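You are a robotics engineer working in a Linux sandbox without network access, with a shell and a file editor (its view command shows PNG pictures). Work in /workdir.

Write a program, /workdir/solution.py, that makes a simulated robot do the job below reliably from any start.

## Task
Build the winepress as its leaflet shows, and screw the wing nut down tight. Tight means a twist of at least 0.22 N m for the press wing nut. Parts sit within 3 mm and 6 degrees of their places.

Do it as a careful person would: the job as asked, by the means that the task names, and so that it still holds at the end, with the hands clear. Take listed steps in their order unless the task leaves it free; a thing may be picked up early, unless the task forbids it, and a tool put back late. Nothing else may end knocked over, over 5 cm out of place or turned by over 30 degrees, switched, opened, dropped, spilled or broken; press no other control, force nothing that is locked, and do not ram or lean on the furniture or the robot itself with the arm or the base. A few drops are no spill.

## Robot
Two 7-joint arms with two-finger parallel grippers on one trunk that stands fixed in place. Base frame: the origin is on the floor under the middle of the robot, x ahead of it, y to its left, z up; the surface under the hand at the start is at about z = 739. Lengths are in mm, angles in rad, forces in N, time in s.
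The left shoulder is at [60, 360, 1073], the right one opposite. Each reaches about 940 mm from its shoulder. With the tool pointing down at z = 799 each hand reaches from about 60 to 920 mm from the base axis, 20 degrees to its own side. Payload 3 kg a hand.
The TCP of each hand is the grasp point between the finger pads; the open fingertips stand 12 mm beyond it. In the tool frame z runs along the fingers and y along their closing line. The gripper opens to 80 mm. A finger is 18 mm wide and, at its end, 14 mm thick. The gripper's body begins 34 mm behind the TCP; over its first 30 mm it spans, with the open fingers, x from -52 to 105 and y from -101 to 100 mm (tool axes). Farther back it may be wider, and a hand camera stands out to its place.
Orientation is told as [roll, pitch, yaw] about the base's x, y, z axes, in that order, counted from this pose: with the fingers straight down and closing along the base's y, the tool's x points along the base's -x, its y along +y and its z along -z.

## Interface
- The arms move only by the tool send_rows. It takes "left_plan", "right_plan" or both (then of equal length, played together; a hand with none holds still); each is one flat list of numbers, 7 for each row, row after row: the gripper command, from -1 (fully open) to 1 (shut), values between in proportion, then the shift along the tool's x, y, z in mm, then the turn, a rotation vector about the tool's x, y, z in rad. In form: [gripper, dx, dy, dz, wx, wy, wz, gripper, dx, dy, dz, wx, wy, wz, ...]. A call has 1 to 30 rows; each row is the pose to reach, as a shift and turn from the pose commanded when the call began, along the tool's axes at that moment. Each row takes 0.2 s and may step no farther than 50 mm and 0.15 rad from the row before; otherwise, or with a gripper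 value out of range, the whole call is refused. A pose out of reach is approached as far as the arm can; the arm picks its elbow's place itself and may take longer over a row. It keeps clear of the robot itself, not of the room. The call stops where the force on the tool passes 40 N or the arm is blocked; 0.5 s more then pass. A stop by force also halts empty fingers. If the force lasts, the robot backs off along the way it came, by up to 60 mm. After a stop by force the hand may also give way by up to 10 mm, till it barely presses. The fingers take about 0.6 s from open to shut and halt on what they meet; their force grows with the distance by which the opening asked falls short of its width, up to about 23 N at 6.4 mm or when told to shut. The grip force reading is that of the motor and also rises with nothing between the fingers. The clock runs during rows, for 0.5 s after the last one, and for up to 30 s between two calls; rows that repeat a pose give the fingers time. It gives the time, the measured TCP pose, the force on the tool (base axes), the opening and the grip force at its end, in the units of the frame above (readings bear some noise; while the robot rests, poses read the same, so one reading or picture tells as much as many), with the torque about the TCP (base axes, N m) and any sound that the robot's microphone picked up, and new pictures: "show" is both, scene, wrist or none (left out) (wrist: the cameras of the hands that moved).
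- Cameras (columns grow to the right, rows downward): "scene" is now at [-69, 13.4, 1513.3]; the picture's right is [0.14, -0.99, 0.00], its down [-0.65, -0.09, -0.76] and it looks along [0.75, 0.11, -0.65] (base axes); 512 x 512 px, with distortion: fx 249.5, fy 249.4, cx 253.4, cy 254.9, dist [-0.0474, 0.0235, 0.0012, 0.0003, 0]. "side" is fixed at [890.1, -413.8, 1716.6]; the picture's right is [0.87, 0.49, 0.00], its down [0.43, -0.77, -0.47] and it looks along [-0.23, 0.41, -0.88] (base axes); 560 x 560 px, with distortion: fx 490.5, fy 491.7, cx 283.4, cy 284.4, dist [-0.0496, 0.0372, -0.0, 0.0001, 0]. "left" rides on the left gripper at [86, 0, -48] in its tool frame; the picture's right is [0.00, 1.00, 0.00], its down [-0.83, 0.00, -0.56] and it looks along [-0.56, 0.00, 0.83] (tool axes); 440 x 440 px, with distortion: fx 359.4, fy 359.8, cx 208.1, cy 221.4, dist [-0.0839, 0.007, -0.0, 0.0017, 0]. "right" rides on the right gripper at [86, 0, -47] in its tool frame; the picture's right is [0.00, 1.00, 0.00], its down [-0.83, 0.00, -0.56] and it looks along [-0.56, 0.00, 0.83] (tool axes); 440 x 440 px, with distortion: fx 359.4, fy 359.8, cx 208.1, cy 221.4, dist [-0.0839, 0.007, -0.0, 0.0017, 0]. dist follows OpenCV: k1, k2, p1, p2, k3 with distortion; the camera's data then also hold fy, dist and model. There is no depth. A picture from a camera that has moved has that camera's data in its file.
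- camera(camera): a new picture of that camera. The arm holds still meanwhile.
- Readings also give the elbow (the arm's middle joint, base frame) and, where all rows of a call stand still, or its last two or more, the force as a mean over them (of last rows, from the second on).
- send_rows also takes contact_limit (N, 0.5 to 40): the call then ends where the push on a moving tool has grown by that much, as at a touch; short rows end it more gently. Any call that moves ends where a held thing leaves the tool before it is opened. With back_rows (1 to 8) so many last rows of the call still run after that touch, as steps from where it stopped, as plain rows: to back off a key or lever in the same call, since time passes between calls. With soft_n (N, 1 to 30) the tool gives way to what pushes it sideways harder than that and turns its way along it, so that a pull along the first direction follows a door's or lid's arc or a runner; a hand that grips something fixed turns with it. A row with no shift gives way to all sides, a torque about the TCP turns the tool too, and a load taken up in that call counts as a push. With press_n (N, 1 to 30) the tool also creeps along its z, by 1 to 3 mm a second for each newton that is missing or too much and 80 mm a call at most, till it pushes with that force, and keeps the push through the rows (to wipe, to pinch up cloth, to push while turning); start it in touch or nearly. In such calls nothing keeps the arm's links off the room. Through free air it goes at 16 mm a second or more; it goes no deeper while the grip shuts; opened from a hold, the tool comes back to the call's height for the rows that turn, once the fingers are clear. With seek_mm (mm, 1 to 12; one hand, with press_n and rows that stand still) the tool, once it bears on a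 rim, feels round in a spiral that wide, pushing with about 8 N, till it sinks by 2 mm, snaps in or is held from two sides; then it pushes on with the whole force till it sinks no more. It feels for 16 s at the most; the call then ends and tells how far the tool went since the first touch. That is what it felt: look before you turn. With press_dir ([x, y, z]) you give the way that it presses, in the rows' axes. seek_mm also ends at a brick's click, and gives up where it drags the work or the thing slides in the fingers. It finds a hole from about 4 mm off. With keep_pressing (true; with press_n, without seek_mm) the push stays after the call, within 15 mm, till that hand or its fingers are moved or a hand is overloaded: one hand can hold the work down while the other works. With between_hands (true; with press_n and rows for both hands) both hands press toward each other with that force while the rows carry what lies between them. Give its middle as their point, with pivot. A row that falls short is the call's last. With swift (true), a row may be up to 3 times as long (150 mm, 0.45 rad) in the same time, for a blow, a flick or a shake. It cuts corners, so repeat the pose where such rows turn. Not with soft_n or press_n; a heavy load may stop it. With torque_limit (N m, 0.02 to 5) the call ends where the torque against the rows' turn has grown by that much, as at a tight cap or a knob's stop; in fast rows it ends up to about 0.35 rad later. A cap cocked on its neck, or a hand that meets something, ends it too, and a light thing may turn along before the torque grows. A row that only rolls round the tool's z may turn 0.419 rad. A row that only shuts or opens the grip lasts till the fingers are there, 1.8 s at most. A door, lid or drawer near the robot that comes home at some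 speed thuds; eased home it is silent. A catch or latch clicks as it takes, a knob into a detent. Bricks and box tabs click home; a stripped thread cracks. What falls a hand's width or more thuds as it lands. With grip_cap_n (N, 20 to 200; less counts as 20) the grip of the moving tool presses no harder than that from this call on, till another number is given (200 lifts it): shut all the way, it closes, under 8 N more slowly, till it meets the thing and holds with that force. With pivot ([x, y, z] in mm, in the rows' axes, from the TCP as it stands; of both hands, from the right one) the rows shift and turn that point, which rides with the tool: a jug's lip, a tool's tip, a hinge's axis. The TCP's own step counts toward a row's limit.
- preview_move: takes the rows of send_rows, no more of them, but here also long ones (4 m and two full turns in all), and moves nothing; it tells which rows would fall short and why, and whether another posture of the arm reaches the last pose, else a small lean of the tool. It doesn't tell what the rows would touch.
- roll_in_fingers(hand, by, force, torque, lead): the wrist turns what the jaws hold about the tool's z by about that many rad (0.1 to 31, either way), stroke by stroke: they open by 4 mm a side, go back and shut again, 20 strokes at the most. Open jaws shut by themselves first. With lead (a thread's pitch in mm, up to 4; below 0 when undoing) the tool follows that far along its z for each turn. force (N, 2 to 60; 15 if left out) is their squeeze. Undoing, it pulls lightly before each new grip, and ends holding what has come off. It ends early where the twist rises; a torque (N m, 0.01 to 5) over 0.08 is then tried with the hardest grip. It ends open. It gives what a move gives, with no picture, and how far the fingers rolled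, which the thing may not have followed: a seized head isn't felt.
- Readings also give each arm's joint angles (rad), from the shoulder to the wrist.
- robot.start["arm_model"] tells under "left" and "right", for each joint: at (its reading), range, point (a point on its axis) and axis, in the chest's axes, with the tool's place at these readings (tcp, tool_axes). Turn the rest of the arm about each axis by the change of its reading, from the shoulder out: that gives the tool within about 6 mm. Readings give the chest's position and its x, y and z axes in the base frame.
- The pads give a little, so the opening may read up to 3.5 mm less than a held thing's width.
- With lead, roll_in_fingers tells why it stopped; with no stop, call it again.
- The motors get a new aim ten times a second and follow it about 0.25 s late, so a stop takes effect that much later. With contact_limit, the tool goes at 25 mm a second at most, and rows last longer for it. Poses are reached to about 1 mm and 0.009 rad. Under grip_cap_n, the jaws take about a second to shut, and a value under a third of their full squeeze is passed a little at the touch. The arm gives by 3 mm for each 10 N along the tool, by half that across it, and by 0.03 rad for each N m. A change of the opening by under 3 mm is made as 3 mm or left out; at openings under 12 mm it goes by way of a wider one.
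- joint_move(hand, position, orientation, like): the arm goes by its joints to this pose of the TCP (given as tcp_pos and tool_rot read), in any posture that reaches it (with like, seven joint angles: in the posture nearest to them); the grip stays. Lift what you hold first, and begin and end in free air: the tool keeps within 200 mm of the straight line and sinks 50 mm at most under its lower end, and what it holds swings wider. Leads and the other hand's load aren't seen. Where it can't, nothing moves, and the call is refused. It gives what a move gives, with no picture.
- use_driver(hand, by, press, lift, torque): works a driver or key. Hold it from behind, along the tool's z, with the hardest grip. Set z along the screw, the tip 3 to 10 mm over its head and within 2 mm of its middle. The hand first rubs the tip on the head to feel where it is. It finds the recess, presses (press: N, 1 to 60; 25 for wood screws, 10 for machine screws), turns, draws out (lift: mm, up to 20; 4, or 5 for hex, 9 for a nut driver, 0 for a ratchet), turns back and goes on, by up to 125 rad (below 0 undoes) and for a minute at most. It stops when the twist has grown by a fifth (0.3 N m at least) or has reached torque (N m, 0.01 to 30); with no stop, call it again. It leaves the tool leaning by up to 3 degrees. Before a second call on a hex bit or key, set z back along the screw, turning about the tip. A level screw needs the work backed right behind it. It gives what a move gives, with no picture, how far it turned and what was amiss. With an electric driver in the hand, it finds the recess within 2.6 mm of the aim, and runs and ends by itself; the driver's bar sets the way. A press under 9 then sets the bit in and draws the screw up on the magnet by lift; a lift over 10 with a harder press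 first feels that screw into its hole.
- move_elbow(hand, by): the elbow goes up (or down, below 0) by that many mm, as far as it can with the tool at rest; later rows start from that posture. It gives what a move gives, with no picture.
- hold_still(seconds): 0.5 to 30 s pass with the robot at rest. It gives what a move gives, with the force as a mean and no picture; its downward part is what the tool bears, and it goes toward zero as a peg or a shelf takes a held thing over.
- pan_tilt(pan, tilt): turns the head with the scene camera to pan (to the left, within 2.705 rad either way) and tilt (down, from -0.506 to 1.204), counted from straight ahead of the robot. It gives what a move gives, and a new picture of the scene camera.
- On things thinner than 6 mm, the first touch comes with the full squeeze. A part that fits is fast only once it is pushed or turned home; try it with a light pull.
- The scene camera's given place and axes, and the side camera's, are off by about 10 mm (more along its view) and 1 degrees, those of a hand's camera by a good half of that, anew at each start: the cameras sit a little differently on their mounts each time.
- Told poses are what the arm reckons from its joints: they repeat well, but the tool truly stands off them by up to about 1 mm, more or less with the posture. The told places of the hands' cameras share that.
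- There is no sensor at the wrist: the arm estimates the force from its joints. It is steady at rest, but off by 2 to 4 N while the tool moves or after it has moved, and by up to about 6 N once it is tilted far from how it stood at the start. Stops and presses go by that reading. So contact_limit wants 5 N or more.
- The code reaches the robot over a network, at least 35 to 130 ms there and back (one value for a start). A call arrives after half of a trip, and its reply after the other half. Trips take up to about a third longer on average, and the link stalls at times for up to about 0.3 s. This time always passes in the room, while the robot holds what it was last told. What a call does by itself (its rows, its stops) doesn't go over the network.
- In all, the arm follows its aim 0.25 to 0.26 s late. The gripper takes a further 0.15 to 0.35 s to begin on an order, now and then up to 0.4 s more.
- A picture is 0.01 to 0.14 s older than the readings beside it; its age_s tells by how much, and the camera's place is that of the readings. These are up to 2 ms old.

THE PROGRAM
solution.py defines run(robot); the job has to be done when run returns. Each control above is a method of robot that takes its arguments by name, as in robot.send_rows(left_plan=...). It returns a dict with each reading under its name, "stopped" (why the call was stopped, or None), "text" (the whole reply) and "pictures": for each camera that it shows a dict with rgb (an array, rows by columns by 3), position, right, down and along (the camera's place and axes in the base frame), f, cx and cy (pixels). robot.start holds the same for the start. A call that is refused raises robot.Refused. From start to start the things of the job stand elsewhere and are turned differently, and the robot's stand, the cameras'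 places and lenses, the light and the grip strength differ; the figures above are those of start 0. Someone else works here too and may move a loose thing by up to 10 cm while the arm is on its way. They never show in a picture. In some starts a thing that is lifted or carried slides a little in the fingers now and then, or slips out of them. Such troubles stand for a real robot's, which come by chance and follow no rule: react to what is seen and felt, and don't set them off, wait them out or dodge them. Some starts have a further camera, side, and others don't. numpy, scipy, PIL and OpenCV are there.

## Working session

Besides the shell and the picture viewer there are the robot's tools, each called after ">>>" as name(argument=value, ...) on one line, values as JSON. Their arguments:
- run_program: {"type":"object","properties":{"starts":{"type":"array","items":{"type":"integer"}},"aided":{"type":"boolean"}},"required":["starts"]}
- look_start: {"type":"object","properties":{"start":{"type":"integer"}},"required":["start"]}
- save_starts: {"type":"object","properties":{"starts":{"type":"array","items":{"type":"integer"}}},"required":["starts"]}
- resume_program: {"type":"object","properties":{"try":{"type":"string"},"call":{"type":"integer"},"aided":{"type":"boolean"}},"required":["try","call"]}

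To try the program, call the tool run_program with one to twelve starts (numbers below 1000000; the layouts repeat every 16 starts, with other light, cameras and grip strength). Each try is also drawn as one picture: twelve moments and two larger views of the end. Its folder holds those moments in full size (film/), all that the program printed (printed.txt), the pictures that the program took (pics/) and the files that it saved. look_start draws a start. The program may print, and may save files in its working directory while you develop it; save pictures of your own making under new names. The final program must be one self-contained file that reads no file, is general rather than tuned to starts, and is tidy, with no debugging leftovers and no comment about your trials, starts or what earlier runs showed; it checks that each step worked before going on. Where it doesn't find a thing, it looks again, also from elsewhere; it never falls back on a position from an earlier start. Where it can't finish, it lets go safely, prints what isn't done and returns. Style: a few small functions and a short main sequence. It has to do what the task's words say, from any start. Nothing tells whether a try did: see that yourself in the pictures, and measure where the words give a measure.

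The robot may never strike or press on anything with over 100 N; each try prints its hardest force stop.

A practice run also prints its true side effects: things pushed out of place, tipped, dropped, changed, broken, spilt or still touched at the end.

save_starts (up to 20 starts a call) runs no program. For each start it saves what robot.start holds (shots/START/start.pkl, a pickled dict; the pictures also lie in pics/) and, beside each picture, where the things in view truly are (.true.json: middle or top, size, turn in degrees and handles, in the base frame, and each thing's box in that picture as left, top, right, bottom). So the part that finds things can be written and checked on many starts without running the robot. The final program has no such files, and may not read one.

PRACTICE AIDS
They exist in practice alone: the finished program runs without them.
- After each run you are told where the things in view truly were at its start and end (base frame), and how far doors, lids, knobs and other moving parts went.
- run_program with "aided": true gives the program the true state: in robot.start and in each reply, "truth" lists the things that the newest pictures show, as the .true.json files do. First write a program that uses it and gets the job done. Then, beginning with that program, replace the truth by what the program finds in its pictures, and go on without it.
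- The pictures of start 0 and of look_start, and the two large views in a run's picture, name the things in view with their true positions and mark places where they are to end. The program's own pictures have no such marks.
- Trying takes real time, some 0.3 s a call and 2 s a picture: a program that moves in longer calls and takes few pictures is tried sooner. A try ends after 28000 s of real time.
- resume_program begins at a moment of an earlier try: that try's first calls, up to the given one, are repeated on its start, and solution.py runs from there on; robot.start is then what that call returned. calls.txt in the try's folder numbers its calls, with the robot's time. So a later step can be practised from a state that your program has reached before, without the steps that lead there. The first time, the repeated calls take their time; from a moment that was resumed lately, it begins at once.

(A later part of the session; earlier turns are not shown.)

```bash
cd /workdir && wc -l src/*.py && ls runs | tail -20
```

```text
  162 src/a_geometry.py
   83 src/b_models.py
  313 src/c_vision.py
  159 src/d_arm.py
  256 src/e_plan.py
  466 src/f_job.py
 1439 total
013_start0
014_start0
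015_start0
016_start0
017_start0
018_start17
018_start19
018_start20
018_start21
018_start22
018_start23
019_start19
019_start20
019_start23
019_start24
019_start25
019_start26
019_start27
019_start28
020_start22
```

```bash
cd /workdir && cat src/f_job.py
```

```text
# ---------------------------------------------------------------------------------------- the job

# The leaflet's steps: which parts go to which seats, in the frame of the press.
STEPS = [
    (BOARDS, [upright(0.5 * side, 0, FLOOR, -side * pi / 2) for side in (1, -1)]),
    (BLOCKS, [upright(0, 26.1 * side, FLOOR + 29) for side in (1, -1)]),
    (BLOCKS, [upright(26.1 * side, 0, FLOOR + 54, pi / 2) for side in (1, -1)]),
    (STAVES, [upright(yaw=k * pi / 5) @ upright(SOCKET_RADIUS, 0, FLOOR) for k in range(10)]),
    (HOOPS, [upright(0, 0, FLOOR + 66, pi / 2)]),
    (PLATES, [upright(0, 0, FLOOR + 84)]),
    (NUTS, [upright(0, 0, FLOOR + 115.4)]),
]
NUT_DOWN = FLOOR + 105.0
PITCH = 1.75
TIGHT = 0.5  # N m; what is asked for, with room for the error of the arm's estimate


class Bench:
    """The two hands and all that is known to be on the table."""

    def __init__(self, robot):
        self.hands = [Hand(robot, side) for side in SIDES]
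        self.things = []
        self.press = None

    def parts(self, kind):
        return [thing for thing in self.things if thing.kind is kind]

    def seats(self, kind):
        return [self.press.pose @ seat for sort, seats in STEPS if sort is kind for seat in seats]

    def on_press(self, part):
        x, y, z = apply(inv(self.press.pose), part.middle)
        return np.hypot(x, y) < 100 and z > FLOOR

    def room(self, *without):
        return Room([thing for thing in self.things if thing not in without])

    def shapes(self, *without):
        return [(thing.shape, thing.pose) for thing in self.things if thing not in without]

    def other(self, hand):
        return next(other for other in self.hands if other is not hand)

    def way(self, hand, end):
        """The corners of a way over everything to the end, for the hand and what it holds, or None."""
        room, boxes = self.room(hand.load), gripper_boxes(hand.gap)
        if hand.load:
            boxes = np.vstack([boxes, load_box(hand.load.shape, hand.held)])
        return room.route(hand, hand.aim, end, boxes, margin=4) or room.route(hand, hand.aim, end, boxes, margin=0)

    def travel(self, hand, end):
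        corners = self.way(hand, end)
        if not corners:
            raise Trouble(f"the {hand.side} hand finds no free way")
        hand.move(corners[0], step=25)
        hand.move(*corners[1:-1])
        hand.move(end, step=25)

    def park(self, hand):
        if apart(hand.aim, hand.rest)[0] > 20:
            self.travel(hand, hand.rest)


# ------------------------------------------------------------------------------------ finding things

WORK_AREA = (510, 1060, -520, 620)
SLANTS = (0.45, 0.6, 0.3, 0.75, 0.9, 0.1, -0.1, -0.3)
SURVEY = {"left": [(750, 430), (750, 150)], "right": [(720, -300), (720, -80)]}
ON_TABLE = [2, 2, 0.7, 0.003, 0.003, 0.04]
ANY_WAY = [2, 2, 2, 0.03, 0.03, 0.03]


def rough_press(view):
    """The press as one picture of an uncalibrated camera shows it."""
    pose, _ = Search(PRESS, [view], (540, 900, -120, 320)).candidates(np.eye(4), 1)[0]
    pose, score = fit(PRESS, pose, [view], [4, 4, 6, 0.01, 0.01, 0.03])
    turns = [pose @ upright(yaw=k * pi / 5) for k in range(10)]
    pose = max(turns, key=lambda turn: fit(SPOUT, turn, [view], [0.2] * 3 + [0.001] * 3)[1])
    return upright(*pose[:2, 3], TABLE, yaw_and_lean(pose[:3, :3])[0]), score


def calibrate(hand):
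    """Finds the press, and from several views of it how the hand's camera truly sits."""
    for y in (100, 0, 200):
        hand.move(viewpoint((720, y, FLOOR + TABLE), 380, -0.35 * hand.sign, 0.55))
        press, score = rough_press(hand.look())
        if score > 0.5:
            break
    else:
        raise Trouble("the press was not found")
    middle = apply(press, (0, 0, FLOOR + 15))
    bearing = np.arctan2(*(middle - hand.shoulder)[1::-1])
    belief = Belief([5, 5, 7, 0.012, 0.012, 0.012, 7, 7, 0.7, 0.001, 0.001, 0.03])
    for turn, distance, slant in ((0, 330, 0.45), (1.25, 250, 0.85), (0, 260, 0.6), (-1.25, 250, 0.85), (0, 250, 0.95)):
        pose = viewpoint(middle, distance, bearing + turn, slant)
        if hand.reaches(pose):
            hand.move(pose)
            view = hand.look()
            belief.cov[6:9, 6:9] += 0.1 * np.eye(3)
            belief.update(view, PRESS, lambda x: view.told @ inv(view.told @ nudge(x[:6])) @ press @ nudge(x[6:]))
    hand.mount = nudge(belief.mean[:6])
    return press @ nudge(belief.mean[6:])


def overlap(shape, pose, other, place, depth):
    return other.holds(apply(inv(place) @ pose, shape.cloud), -depth).any()


def find(bench, shape, views, area=WORK_AREA, spread=ON_TABLE):
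    """The poses at which the views show this shape on the table, the clearest first."""
    known, found = bench.shapes(), []
    for pose, merit in Search(shape, views, area, known).candidates(np.eye(4), 7):
        if shape is LEAFLET and pose[0, 0] < 0:
            pose = pose @ upright(yaw=pi)
        pose, score = fit(shape, pose, views, spread, known)
        if merit > 0.35 and score > 0.4:
            found.append((merit * merit * score, pose))
    poses = []
    for _, pose in sorted(found, key=lambda entry: -entry[0]):
        if not any(overlap(shape, pose, shape, other, 1.5) for other in poses):
            poses.append(pose)
    return poses


def look_at(bench, spot, turns, distance):
    """Pictures of a spot by the nearer hand, from directions turned off its own, where it gets to."""
    hand = min(bench.hands, key=lambda hand: norm(hand.shoulder[:2] - spot[:2]))
    bench.park(bench.other(hand))
    hand.open(80)
    bearing, views = np.arctan2(*(spot - hand.shoulder)[1::-1]), []
    for turn in turns:
        poses = (viewpoint(spot, distance, bearing + turn * hand.sign, slant) for slant in SLANTS)
        pose = next((pose for pose in poses if hand.reaches(pose) and bench.way(hand, pose)), None)
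        if pose is not None:
            bench.travel(hand, pose)
            views.append(hand.look())
    return views


def look_round(bench, spot):
    return look_at(bench, np.array([*spot[:2], TABLE + 30]), (1.2, 0, -1.2, -pi), 310)


def look_all_over(bench):
    spots = (np.array([x, y, TABLE]) for y in (-330, -90, 150, 420) for x in (620, 840))
    return [view for spot in spots for view in look_at(bench, spot, (0.5, -0.5), 420)]


def take_stock(bench, views):
    """Finds everything on the table in the views; tells whether nothing is missing."""
    bench.things = [bench.press]
    for pose in find(bench, FULL_RACK, views)[:2]:
        bench.things += [Thing(RACK, pose)] + [Thing(STAVE, pose @ slot, STAVES) for slot in SLOTS]
    leaflets = find(bench, LEAFLET, views, (780, *WORK_AREA[1:]), [2, 25, 0.5, 0.002, 0.03, 0.02])
    bench.things += [Thing(LEAFLET, pose) for pose in leaflets[:1]]
    for kind in (HOOPS, BOARDS, BLOCKS, PLATES, NUTS):
        poses = find(bench, kind.shape, views)[:len(bench.seats(kind))]
        bench.things += [Thing(kind.shape, pose, kind) for pose in poses]
    return bool(leaflets) and all(len(bench.parts(kind)) == len(bench.seats(kind)) for kind, _ in STEPS)


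def survey(bench):
    """Calibrates both hands and finds everything on the table."""
    views, presses = [], []
    for hand in bench.hands:
        for x, y in SURVEY[hand.side]:
            hand.move(viewpoint((x, y, TABLE), 470, 0, 0.3))
            views.append(hand.look())
        hand.table_tint = np.median(views[-2].tint, axis=(0, 1))
        presses.append(calibrate(hand))
        hand.move(hand.rest)
    bench.press = Thing(PRESS, presses[0])
    if not take_stock(bench, views):
        take_stock(bench, views + look_all_over(bench))


def hunt(bench, part, views, area):
    """The pose in which the views show the part best, clear of all else, and how well they do."""
    known, shape = bench.shapes(part), part.shape
    poses = Hunt(shape, views, known).candidates(area, [(0, 0, 1), *part.kind.ups])
    fits = [fit(shape, pose, views, ANY_WAY, known) for pose in poses]
    fits = [(pose, score) for pose, score in fits
            if not any(overlap(shape, pose, other, place, 14 if other is RACK else 3) for other, place in known)]
    return max(fits, key=lambda entry: entry[1], default=(part.pose, 0))


def hunt_round(bench, part, spot):
    """Looks for the part round a spot; returns the views if they show it."""
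    views = look_round(bench, spot)
    pose, score = hunt(bench, part, views, np.repeat(spot[:2], 2) + [-190, 190, -190, 190])
    if score < part.shape.clear:
        return None
    part.pose = pose
    return views


def relocate(bench, part):
    """Finds a part that is no longer where it was: round that place first, then all over the table."""
    spot = part.middle
    part.pose = raised(part.pose, -500)
    if not hunt_round(bench, part, spot):
        pose, _ = hunt(bench, part, look_all_over(bench), WORK_AREA)
        if not hunt_round(bench, part, apply(pose, part.shape.bounds.mean(0))):
            raise Trouble(f"the {part.kind.name} was not found again")


# ------------------------------------------------------------------------------------ handling parts

IN_HAND = [1.8, 1.2, 1.5, 0.01, 0.04, 0.012]
PRESS_DRIFT = [1.5, 1.5, 0.7, 0.002, 0.002, 0.005]


def seen_shift(bench, view):
    """How the press, and all with it, stands off its known pose for this hand's present posture."""
    pose, _ = fit(PRESS, bench.press.pose, [view], PRESS_DRIFT, bench.shapes(bench.press))
    return pose @ inv(bench.press.pose)


def take(bench, move):
    """Looks at the part from close by and grips it; returns that view."""
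    hand, part, grip = move.hand, move.part, move.grip
    bench.park(bench.other(hand))
    hand.open(grip.width + grip.play)
    bench.travel(hand, drawn_back(part.pose @ grip.pose, LOOK_HEIGHT))
    view = hand.look()
    pose, score = fit(part.shape, part.pose, [view], ON_TABLE, bench.shapes(part))
    if score < part.shape.clear:
        raise Lost(part)
    part.pose = pose
    hand.settle(drawn_back(pose @ grip.pose, 28))
    close_on(hand, part, grip)
    return view


def close_on(hand, part, grip):
    """Goes down over the part and shuts the fingers on it."""
    target = part.pose @ grip.pose
    if hand.lower(drawn_back(target, 2)) and apart(hand.pose, target)[0] > 4:
        raise Lost(part)
    hand.settle(target)
    hand.shut(part)
    if not -3.6 < hand.gap - grip.width < 2:
        raise Lost(part)


def let_go(hand):
    hand.open(hand.gap + 7 if hand.load else hand.opening)
    hand.move(drawn_back(hand.aim, 20), step=8)
    hand.move(drawn_back(hand.aim, LOOK_HEIGHT - 20), step=20)


def refit_load(bench, hand, view):
    """Measures how the part sits in the fingers, in which it may have sunk or swung."""
    part, fits = hand.load, []
    for swings in ((0,), (-0.12, 0.12, -0.25, 0.25, -0.4, 0.4)):
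        for swing, sag in product(swings, (0, 3, 6, 9, -3)):
            guess = raised(view.tool @ nudge([0, 0, 0, 0, swing, 0]) @ hand.held, -sag)
            pose, score = fit(part.shape, guess, [view], IN_HAND, bench.shapes(part), view.tool)
            fits.append((score - 0.01 * min(6, apart(pose, view.tool @ hand.held)[0]), pose))
        score, pose = max(fits, key=lambda entry: entry[0])
        if score > part.shape.clear + 0.1:
            break
    if score > part.shape.clear - 0.06:
        hand.held = inv(view.tool) @ pose


def line_up(bench, move, hover):
    """Brings the held part to its hover; returns the move with its goal as seen from there, or None
    if the part has swung so far that the hand has no room at the goal."""
    hand, seen = move.hand, move
    for _ in range(3):
        view = hand.look()
        if move.to_seat:
            seen = move._replace(goal=seen_shift(bench, view) @ move.goal)
        refit_load(bench, hand, view)
        swung = apart(hand.held, inv(move.grip.pose))[1] > 0.06
        if swung and bench.room(move.part).hazard(hand, move.release @ inv(hand.held), hand.gap + 6) == np.inf:
            return None
        distance, angle = apart(view.tool @ hand.held, seen.goal @ hover)
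        if distance < 2 and angle < 0.03:
            break
        hand.move(seen.goal @ hover @ inv(hand.held), step=10, turn=0.06)
    return seen


def set_in(move, feel):
    """Lowers the lined-up part; tells whether it went all the way."""
    hand, kind = move.hand, move.part.kind
    if move.to_seat:
        hand.settle(raised(move.goal, kind.entry + 2.5) @ inv(hand.held))
    beyond = 4 if not move.to_seat else 0 if kind.slide else 1

    def short():
        return (hand.pose @ hand.held - move.release)[2, 3] > (2.5 if move.to_seat else 8)

    hand.lower(raised(move.release, -beyond) @ inv(hand.held))
    if feel and short():
        hand.feel_in()
    return not short()


def put(bench, move):
    """Carries the part to its goal and lets go of it there; tells whether that worked."""
    hand, part = move.hand, move.part
    hover = upright(*part.kind.hover) if move.to_seat else frame(15 * move.goal[2, :3])
    hand.move(raised(hand.aim, 20), step=7)
    bench.travel(hand, move.goal @ hover @ inv(hand.held))
    for attempt in range(3 if move.to_seat else 1):
        seen = line_up(bench, move, hover)
        if not seen:
            break
        if set_in(seen, feel=attempt > 0):
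            let_go(hand)
            part.pose = move.goal
            return True
        hand.move(raised(hand.aim, (seen.goal @ hover - part.pose)[2, 3]), step=8)
        hand.move(seen.goal @ hover @ inv(hand.held), step=8)
    return False


def set_aside(bench, hand):
    """Sets the held part down somewhere on the table, upright if it can be."""
    part, grip = hand.load, Grip(inv(hand.held), hand.gap, 0, 0, True)
    places = free_places(bench, part, part.kind.ups)
    costs = grip_costs(bench, part, places, [grip], taking=False)[:, bench.hands.index(hand), 0]
    costs += [5 * (place[2, 2] < 0.99) + 0.1 * apart(place, part.pose)[1] for place in places]
    for index in np.argsort(costs)[:3]:
        if costs[index] < np.inf and put(bench, Move(hand, part, grip, places[index], False)):
            return
    raise Trouble(f"there is no place to set the {part.kind.name} down")


def inspect(bench, hand, part):
    """Measures where a part stands after it was let go; returns the press's shift in that view."""
    view = hand.look()
    shift = seen_shift(bench, view) if bench.on_press(part) else np.eye(4)
    pose, score = fit(part.shape, shift @ part.pose, [view], [1.5, 1.5, 2, 0.02, 0.02, 0.02], bench.shapes(part))
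    if score < part.shape.clear:
        raise Lost(part)
    part.pose = inv(shift) @ pose
    return shift


def nearest_turn(part, seat):
    """The seat, turned as the part that lies in it is."""
    return min((seat @ upright(yaw=turn) for turn in part.kind.turns), key=lambda goal: apart(part.pose, goal)[1])


def sits(part, seat, slack=None):
    """Whether the part is in the seat."""
    middle = frame(part.shape.bounds.mean(0))
    distance, angle = apart(part.pose @ middle, nearest_turn(part, seat) @ middle)
    if part.kind.turns is ROUND:
        angle = norm(yaw_and_lean(part.pose[:3, :3])[1])
    return distance < slack and angle < 0.3 if slack else distance < part.kind.slack and angle < 0.07


def true_up(bench, hoop, seat):
    """Shifts the hoop, which is round the staves already, by a lug to its very place."""
    costs = grip_costs(bench, hoop, [hoop.pose], LUG_GRIPS, taking=True)[0] + [grip.cost for grip in LUG_GRIPS]
    if costs.min() == np.inf:
        raise Trouble("the hoop is askew and out of reach")
    hand, grip = np.unravel_index(costs.argmin(), costs.shape)
    move = Move(bench.hands[hand], hoop, LUG_GRIPS[grip], nearest_turn(hoop, seat), True)
    view = take(bench, move)
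    move.hand.lower(seen_shift(bench, view) @ move.goal @ move.grip.pose, force=12)
    let_go(move.hand)
    hoop.pose = move.goal
    inspect(bench, move.hand, hoop)


def advance(bench, loose, empty):
    """Brings one of the loose parts to an empty seat, or nearer to it; those that fell come first."""
    if loose[0].kind is HOOPS and sits(loose[0], empty[0], slack=8):
        true_up(bench, loose[0], empty[0])
        return
    groups = [[part] for part in loose if part.fallen or bench.on_press(part)] + [loose]
    move = next(filter(None, (plan(bench, group, empty) for group in groups)), None)
    if not move:
        raise Trouble(f"no way was found to take the {loose[0].kind.name} to its place")
    take(bench, move)
    if not put(bench, move):
        set_aside(bench, move.hand)
    inspect(bench, move.hand, move.part)


def recover(bench, part):
    """Lets go of whatever is left in the fingers and finds the lost part."""
    for hand in bench.hands:
        if apart(hand.aim, hand.rest)[0] > 20:
            let_go(hand)
    relocate(bench, part)


def fill(bench, kind, seats):
    """Does one step of the leaflet."""
    seats = [bench.press.pose @ seat for seat in seats]
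    for _ in range(2 * len(seats) + 10):
        empty = [seat for seat in seats if not any(sits(part, seat) for part in bench.parts(kind))]
        loose = [part for part in bench.parts(kind) if not any(sits(part, seat) for seat in bench.seats(kind))]
        if not empty:
            return
        if not loose:
            raise Trouble(f"a {kind.name} is missing")
        try:
            advance(bench, loose, empty)
        except Lost as lost:
            recover(bench, lost.part)
    raise Trouble(f"not every {kind.name} is in its place")


def stroke_start(bench, hand, nut):
    """The nut's pose on the spindle's axis, named by the wing that leaves the wrist half a turn."""
    yaw = yaw_and_lean(nut.pose[:3, :3])[0]
    poses = [upright(*bench.press.pose[:2, 3], nut.pose[2, 3], yaw + turn) for turn in (0, pi)]
    return min(poses, key=lambda pose: abs(hand.wrist_turn(pose @ NUT_GRIPS[0].pose) - 1.35))


def half_turn(hand, slowly):
    """Turns the held nut down by half a turn; tells whether it is tight."""
    start = raised(hand.aim, -0.5)
    angles = np.linspace(0, hand.wrist_turn(start) + 1.7, 91 if slowly else 31)
    if not hand.play([start @ nudge([0, 0, PITCH * a / (2 * pi), 0, 0, a]) for a in angles[1:]], torque_limit=0.45):
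        return False
    twists = [0.0]
    while len(twists) < 12 and min(twists[-2:]) < TIGHT:
        hand.play([hand.aim @ upright(yaw=0.03)] * 2)
        twists.append(hand.read("torque")[2])
    return min(twists[-2:]) >= TIGHT


def screw_down(bench):
    """Turns the nut, which is on the spindle's tip, stroke by stroke until it is tight."""
    nut, grip = bench.parts(NUTS)[0], NUT_GRIPS[0]
    hand = max(bench.hands, key=lambda hand: hand.spare_reach(nut.pose @ grip.pose))
    bench.park(bench.other(hand))
    bench.travel(hand, raised(stroke_start(bench, hand, nut) @ grip.pose, LOOK_HEIGHT))
    shift = inspect(bench, hand, nut)
    for _ in range(24):
        nut.pose = stroke_start(bench, hand, nut)
        height, nut.pose = nut.pose[2, 3] - bench.press.pose[2, 3] - NUT_DOWN, shift @ nut.pose
        hand.open(grip.width + grip.play)
        hand.move(raised(nut.pose @ grip.pose, 30))
        close_on(hand, nut, grip)
        tight = half_turn(hand, slowly=height < 2)
        let_go(hand)
        nut.pose = inv(shift) @ nut.pose
        shift = inspect(bench, hand, nut)
        if tight:
            if height > 3:
                raise Trouble("the wing nut jams before it is down")
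            return
    raise Trouble("the wing nut does not get tight")


def run(robot):
    bench = Bench(robot)
    survey(bench)
    for kind, seats in STEPS:
        fill(bench, kind, seats)
    screw_down(bench)
    for hand in bench.hands:
        bench.park(hand)
```

```bash
cd /workdir && cat src/a_geometry.py src/b_models.py src/d_arm.py
```

```text
"""Builds the winepress from its parts and screws the wing nut down.

Things are found by fitting their known shapes to the edges in the hand cameras' pictures. Each
part is carried along a path that is checked against all else, and is looked at once it is placed.
Lengths are in mm, angles in rad; a pose is a 4 x 4 matrix in the base frame.
"""
from itertools import chain, product
from typing import NamedTuple

import cv2
import numpy as np
from numpy import pi
from numpy.linalg import inv, norm
from scipy.spatial import ConvexHull
from scipy.spatial.transform import Rotation

# ------------------------------------------------------------------------------------------ poses

DOWN = np.diag([-1.0, 1.0, -1.0])


def spin(vector):
    return Rotation.from_rotvec(vector).as_matrix()


def twist(pose):
    return Rotation.from_matrix(pose[:3, :3]).as_rotvec()


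def frame(place=(0, 0, 0), axes=np.eye(3)):
    pose = np.eye(4)
    pose[:3, :3], pose[:3, 3] = axes, place
    return pose


def upright(x=0, y=0, z=0, yaw=0):
    return frame((x, y, z), spin([0, 0, yaw]))


def nudge(step):
    return frame(step[:3], spin(step[3:]))


def raised(pose, by):
    return upright(z=by) @ pose


def apply(pose, points):
    return np.asarray(points, float) @ pose[:3, :3].T + pose[:3, 3]


def wrap(angle):
    return (angle + pi) % (2 * pi) - pi


def yaw_and_lean(axes):
    """Splits a rotation into a turn about z and a following turn about a level axis."""
    lean = np.cross([0, 0, 1], axes[:, 2])
    lean *= np.arctan2(norm(lean), axes[2, 2]) / max(norm(lean), 1e-9)
    level = spin(-lean) @ axes
    return np.arctan2(level[1, 0], level[0, 0]), lean


def apart(a, b):
    """The distance and the angle between two poses."""
    return norm(a[:3, 3] - b[:3, 3]), norm(twist(inv(a) @ b))


# ----------------------------------------------------------------------------------------- solids


def loft(*levels):
    """The corners of a stack of rectangles, each given as z, x0, x1, y0, y1."""
    return np.array([(x, y, z) for z, x0, x1, y0, y1 in levels for x in (x0, x1) for y in (y0, y1)], float)


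def box(x0, x1, y0, y1, z0, z1):
    return loft((z0, x0, x1, y0, y1), (z1, x0, x1, y0, y1))


def prism(outline, z0, z1):
    return np.array([(x, y, z) for x, y in outline for z in (z0, z1)], float)


def lathe(*levels, angles=np.arange(36) * pi / 18):
    """The corners of a turned body, with each level given as z, radius."""
    return np.array([(r * np.cos(a), r * np.sin(a), z) for z, r in levels for a in angles])


def ring(r0, r1, z0, z1, gap=0.0):
    angles = np.linspace(gap - pi, pi - gap, 49)
    return [lathe((z0, r0), (z0, r1), (z1, r0), (z1, r1), angles=angles[i:i + 2]) for i in range(48)]


def turned(corners, yaw):
    return apply(upright(yaw=yaw), corners)


class Solid:
    """A union of convex solids, each given by its corners."""

    def __init__(self, solids):
        self.corners, self.hulls = solids, [ConvexHull(corners) for corners in solids]
        planes = [np.unique(hull.equations.round(4), axis=0) for hull in self.hulls]
        self.planes = np.vstack(planes).astype(np.float32)
        self.firsts = np.cumsum([0] + [len(p) for p in planes[:-1]])
        self.bounds = np.array([np.vstack(solids).min(0), np.vstack(solids).max(0)])

    def heights(self, points):
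        return points.astype(np.float32) @ self.planes[:, :3].T + self.planes[:, 3]

    def holds(self, points, margin=0.0):
        return (np.maximum.reduceat(self.heights(points), self.firsts, axis=1) < margin).any(1)

    def hides(self, eye, points):
        """Which of the points the shape hides from the eye."""
        a, b = self.heights(points) + 0.08, self.heights(eye[None])
        with np.errstate(divide="ignore", invalid="ignore"):
            t = a / (a - b)
        enter = np.maximum.reduceat(np.where(a > 0, np.where(b > 0, 9, t), 0), self.firsts, axis=1)
        leave = np.minimum.reduceat(np.where((a <= 0) & (b > 0), t, 1), self.firsts, axis=1)
        return (enter < leave).any(1)


class Shape(Solid):
    """A solid with points along its edges and all over it; its blind solids only hide things.
    It counts as seen where a picture confirms the share `clear` of its edges."""

    def __init__(self, colour, solids, blind=(), pitch=2.5, clear=0.52):
        super().__init__([*solids, *blind])
        self.colour, self.clear = colour, clear
        rows = np.array([row for hull in self.hulls[:len(solids)] for row in self.edge_rows(hull, pitch)])
        point, _, n1, n2 = np.hsplit(rows, 4)
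        cos = (n1 * n2).sum(1, keepdims=True)
        in1, in2 = (n2 - cos * n1) / np.sqrt(1 - cos ** 2), (n1 - cos * n2) / np.sqrt(1 - cos ** 2)
        seam = self.holds(point + 0.6 * in1 - 0.15 * n1) | self.holds(point + 0.6 * in2 - 0.15 * n2)
        keep = ~(seam | self.holds(point + 0.15 * (n1 + n2)))
        self.points, self.tangents, self.n1, self.n2 = np.hsplit(rows[keep], 4)
        self.sharp = cos[keep, 0] < 0.93
        faces = [self.face_points(hull.points[face]) for hull in self.hulls for face in hull.simplices]
        cloud = np.vstack([self.points, *self.corners, *faces])
        self.cloud = cloud[np.unique((cloud / 3).round(), axis=0, return_index=True)[1]]

    @staticmethod
    def edge_rows(hull, pitch):
        """Yields points on the hull's edges, each with its tangent and the two faces' normals."""
        for face, corner in product(range(len(hull.simplices)), range(3)):
            other = hull.neighbors[face, corner]
            n1, n2 = hull.equations[[face, other], :3]
            if other > face and n1 @ n2 < 0.9999:
                a, b = hull.points[np.delete(hull.simplices[face], corner)]
                count = round(norm(b - a) / pitch)
                for i in range(count):
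                    yield [*(a + (b - a) * (i + 0.5) / count), *((b - a) / norm(b - a)), *n1, *n2]

    @staticmethod
    def face_points(triangle):
        count = int(np.sqrt(norm(np.cross(*(triangle[1:] - triangle[0])))) / 10)
        shares = [(i, j, count - i - j) for i in range(count + 1) for j in range(count + 1 - i)]
        return np.array(shares) @ triangle / count if count else triangle


# ------------------------------------------------------------------------------------- the things
# Each shape has its origin at its foot. The press has its spout toward -x and its rib along y.

TABLE = 739.0
FLOOR = 56.0
SOCKET_RADIUS, SOCKET_DEPTH = 69.0, 18.0
SPINDLE_TOP = FLOOR + 124.7
SLOTS = [upright(x, 0, 10) for x in (-100, -50, 0, 50, 100)]


def press_shapes():
    """The whole base, and its spout alone, which tells its turn."""
    top, bevel = FLOOR + SOCKET_DEPTH, FLOOR + SOCKET_DEPTH - 2.6
    inner = loft((FLOOR, 59, 63.69, -9.2, 9.2), (bevel, 59, 63.7, -9.2, 9.2), (top, 59, 62.5, -9.2, 9.2))
    outer = loft((FLOOR, 74.4, 80.4, -11.2, 11.2), (bevel, 74.4, 80.4, -11.2, 11.2), (top, 76, 80.4, -11.2, 11.2))
    wedge = np.array([(x, side * (y + more), z) for z, more in ((FLOOR, 1.1), (bevel, 1.1), (top, 0))
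                      for x, y in ((67.3, 2.4), (78.4, 5.9)) for side in (-1, 1)])
    sockets = [turned(solid, (k + shift) * pi / 5)
               for k in range(10) for solid, shift in ((inner, 0), (outer, 0), (wedge, 0.5))]
    spout = [np.array([(x, side * y, FLOOR + z) for y in (13.3, 17.1)
                       for x, z in ((-94, 15), (-94, -2), (-122, 4.7), (-122, -2.8))]) for side in (-1, 1)]
    rib = box(-2.1, 2.1, -55.9, 55.9, FLOOR, FLOOR + 7.5)
    spindle = lathe((FLOOR, 6.1), (SPINDLE_TOP - 4.4, 6.1), (SPINDLE_TOP, 4.2), angles=np.arange(18) * pi / 9)
    rim, pan = ring(93.9, 98.2, FLOOR - 2, FLOOR + 14.9, gap=0.15), lathe((FLOOR - 2, 95), (FLOOR, 95))
    legs = [turned(loft((0, 82, 108, -12, 12), (FLOOR - 8, 68, 88, -9, 9)), k * 2 * pi / 3) for k in range(3)]
    return Shape("red", [*rim, *sockets, *spout, rib, spindle], [pan, *legs]), Shape("red", spout, [pan])


def notched_bar(y0, y1, z0, top):
    floor = top - 5
    lips = [loft((floor - 1, s * 37.2, s * 42.3, y0, y1), (floor, s * 37.2, s * 42.3, y0, y1),
                 (top, s * 38.4, s * 42.3, y0, y1)) for s in (-1, 1)]
    tooth = loft((floor - 1, -15.2, 15.2, y0, y1), (floor, -15.2, 15.2, y0, y1), (top, -14.2, 14.2, y0, y1))
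    return [box(-42.3, 42.3, y0, y1, z0, floor), tooth, *lips]


def board_solids():
    arc = lathe((0, 56.5), angles=np.linspace(0.044, pi - 0.044, 25))[:, :2]
    outlines = ([*arc[:12], (8, 2.5), (5, 8.2)], [*arc[13:], (-8, 2.5), (-5, 8.2)], [*arc[11:14], (5, 8.2), (-5, 8.2)])
    return notched_bar(15.6, 35.7, 12.8, 34) + [prism(outline, 0, 13.8) for outline in outlines]


def stave_solids():
    return [loft((0, -5, 5, -17, 17), (89, -5, 5, -17, 17), (98, -2, 2, -13, 13)), box(-10.7, 10.7, -3, 3, 60, 66)]


def hub(radius, hole, z0, z1):
    """A hub, with a thin disc on it that stands for the mouth of its hole."""
    return [lathe((z0, radius), (z1, radius)), lathe((z1 - 0.5, hole), (z1 + 0.3, hole), angles=np.arange(18) * pi / 9)]


def wings(x0, x1, half_width, z0, z1):
    return [box(s * x0, s * x1, -half_width, half_width, z0, z1) for s in (-1, 1)]


RACK_SOLID = box(-124.5, 124.5, -32, 32, 0, 23.3)
PRESS, SPOUT = press_shapes()
RACK = Shape("wood", [RACK_SOLID])
FULL_RACK = Shape("wood", [RACK_SOLID] + [apply(slot, solid) for slot in SLOTS for solid in stave_solids()])
LEAFLET = Shape("grey", [apply(nudge([0, 0, 0, 0, 0.49, 0]), box(0, 1.5, -210, 210, 0, 297))], pitch=5)
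BOARD = Shape("plum", board_solids(), pitch=1.5)
BLOCK = Shape("wood", notched_bar(-10.1, 10.1, 0, 30), pitch=1.5)
STAVE = Shape("wood", stave_solids(), pitch=1.5)
HOOP = Shape("grey", ring(77.3, 80.3, 0, 15.5) + wings(79, 106, 6.1, 0, 15.2), clear=0.4)
PLATE = Shape("grey", [lathe((0, 40.2), (6, 40.2)), *hub(17, 6.7, 5, 20.5)], pitch=1.5, clear=0.4)
NUT = Shape("red", hub(15, 6.5, 0, 20.6) + wings(13, 42.2, 5.5, 8.5, 20.3), pitch=1.5, clear=0.4)

# The logarithms of red over green and of red over blue, less those of the table.
TINTS = {"table": (0, 0), "grey": (0.11, 0), "wood": (0.36, 0.52), "plum": (0.4, 0.25), "red": (0.65, 0.6)}


def finger_boxes(gap):
    """The fingers in the tool frame, as x0, x1, y0, y1, z0, z1."""
    steps = ((9, 14, -7, 11.5), (10, 20, -15, -7), (11, 26, -35, -15))
    return [(-x, x, *sorted((s * gap / 2, s * (gap / 2 + y))), z0, z1) for s in (-1, 1) for x, y, z0, z1 in steps]


BODY_BOXES = [(-22, 22, -102, 102, -50, -34), (-26, 26, -102, 102, -72, -50), (-32, 32, -102, 102, -110, -72),
              (-54, -22, -17, 17, -82, -38), (66, 107, -17, 17, -84, -43), (22, 70, -9, 9, -100, -58),
              (-52, 52, -52, 52, -260, -104), (-92, 92, -40, 40, -150, -116), (-40, 40, -92, 92, -150, -116),
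              (-72, 72, -72, 72, -150, -116)]


# ------------------------------------------------------------------------------------------- arms

SIDES = {"left": 1, "right": -1}
CAMERA_PLACE = np.array([86.0, 0.0, -47.5])
CAMERA_SLANT = 0.597


class Trouble(Exception):
    """A step did not work."""


class Lost(Trouble):
    """A part is not where it was thought to be."""

    def __init__(self, part):
        super().__init__(f"the {part.kind.name} is not where it was")
        self.part = part


def tool_pose(place, yaw, lean=(0, 0, 0)):
    return frame(place, spin(lean) @ spin([0, 0, yaw]) @ DOWN)


def viewpoint(target, distance, yaw, slant):
    """The tool pose from which its camera sees the target, slant rad off the plumb line."""
    heading = spin([0, 0, yaw])
    axes = heading @ spin([0, CAMERA_SLANT - slant, 0]) @ DOWN
    eye = np.asarray(target) - distance * heading @ [np.sin(slant), 0, -np.cos(slant)]
    return frame(eye - axes @ CAMERA_PLACE, axes)


class Hand:
    """One arm with its gripper and camera."""

    def __init__(self, robot, side):
        self.robot, self.side, self.sign = robot, side, SIDES[side]
        self.reading = dict(robot.start)
        self.shoulder = np.add(self.reading["chest position"], [60, 360 * self.sign, 0])
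        self.aim, self.rest = self.pose, tool_pose((430, 470 * self.sign, 1060), 0)
        self.opening = 80.0
        self.load, self.held = None, None  # the part in the fingers and its pose in the tool frame
        self.mount = np.eye(4)
        self.table_tint = np.zeros(2)

    def read(self, name):
        return np.array(self.reading[f"{self.side}_{name}"], float)

    @property
    def pose(self):
        return frame(self.read("tcp_pos"), Rotation.from_euler("xyz", self.read("tool_rot")).as_matrix() @ DOWN)

    @property
    def gap(self):
        return float(self.read("finger_gap"))

    def call(self, control, **arguments):
        try:
            reply = getattr(self.robot, control)(**arguments)
        except self.robot.Refused as refusal:
            raise Trouble(f"{control} was refused: {refusal}") from refusal
        self.reading.update(reply)
        return reply

    def wrist_turn(self, pose):
        """The last joint's angle at this pose, counted from the middle of its range."""
        arm = pose[:3, 3] - 207 * pose[:3, 2] - self.shoulder
        x, y, _ = (arm - [0, 0, 0.55 * norm(arm[:2])]) @ pose[:3, :3]
        return wrap(0.785 * self.sign - np.arctan2(y, -x))

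    def heading(self, pose):
        """The tool's lean, and its yaw with as many whole turns as the wrist needs for it."""
        yaw, lean = yaw_and_lean(pose[:3, :3] @ DOWN)
        x, y, _ = pose[:3, 3] - self.shoulder
        rough = np.arctan2(y, x) - 0.785 * self.sign + self.wrist_turn(pose)
        return rough + wrap(yaw - rough), lean

    def wrist(self, pose):
        """Where the forearm ends at this pose."""
        flange = pose[:3, 3] - 207 * pose[:3, 2]
        inward = self.shoulder - flange
        inward -= (inward @ pose[:3, 2]) * pose[:3, 2]
        return flange + 88 * inward / norm(inward)

    def spare_reach(self, pose):
        """By how much the arm could still stretch at this pose."""
        return 719.4 - norm(self.wrist(pose) - self.shoulder)

    def reaches(self, pose):
        return self.spare_reach(pose) > 8 and abs(self.wrist_turn(pose)) < 2.92

    def between(self, a, b, step, turn):
        """Poses from after a up to b, turning the way that the wrist allows."""
        (yaw, lean_a), (yaw_b, lean_b) = self.heading(a), self.heading(b)
        by = yaw_b - yaw
        count = int(max(apart(a, b)[0] / step, np.hypot(by, norm(lean_b - lean_a)) / turn)) + 1
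        return [tool_pose(a[:3, 3] + t * (b - a)[:3, 3], yaw + t * by, lean_a + t * (lean_b - lean_a))
                for t in np.arange(1, count + 1) / count]

    def play(self, poses, **options):
        """Runs through the poses; returns why the arm stopped early, or None."""
        for first in range(0, len(poses), 30):
            batch = poses[first:first + 30]
            steps = [inv(self.aim) @ pose for pose in batch]
            rows = [float(v) for s in steps for v in (1 - self.opening / 40, *s[:3, 3], *twist(s))]
            reply = self.call("send_rows", **{f"{self.side}_plan": rows}, **options)
            distance, angle = apart(self.pose, batch[-1])
            stopped = reply["stopped"] or ("it fell short" if distance > 8 or angle > 0.08 else None)
            self.aim = self.pose if stopped else batch[-1]
            if self.load:
                self.load.pose = self.pose @ self.held
                if self.gap < 2:
                    raise Lost(self.load)
            if stopped:
                return stopped
        return None

    def move(self, *targets, step=40.0, turn=0.14):
        poses = [self.aim]
        for target in targets:
            poses += self.between(poses[-1], target, step, turn) + [target]
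        stopped = self.play(poses[1:])
        if stopped:
            raise Trouble(f"the {self.side} arm stopped on its way: {stopped}")

    def settle(self, target):
        """Moves a short way, slowly, and corrects what the arm's friction leaves of it."""
        self.move(target, step=10, turn=0.06)
        for _ in range(4):
            distance, angle = apart(self.pose, target)
            if distance < 0.4 and angle < 0.004:
                break
            error = inv(self.pose) @ target
            self.play([target @ nudge(0.6 * np.r_[error[:3, 3], twist(error)])] * 2)
            self.aim = target

    def lower(self, target, force=8.0):
        """Goes gently to the target; tells whether it met something on the way."""
        poses = self.between(self.aim, target, 4, 0.03)
        return self.play(poses + [target], contact_limit=force) is not None

    def feel_in(self):
        """Presses the load down on the rim that it has met, and feels round for the hole."""
        self.play([self.aim] * 2, press_n=8, seek_mm=4, press_dir=[-float(v) for v in self.aim[2, :3]])
        self.aim = self.pose

    def open(self, opening):
        self.opening, self.load = float(min(opening, 80)), None
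        self.play([self.aim] * 2)

    def shut(self, part):
        self.opening, self.load, self.held = 0.0, part, inv(self.pose) @ part.pose
        self.play([self.aim] * 2)

    def look(self):
        self.call("hold_still", seconds=0.5)
        picture = self.call("camera", camera=self.side)["pictures"][self.side]
        return View(picture, self)
```

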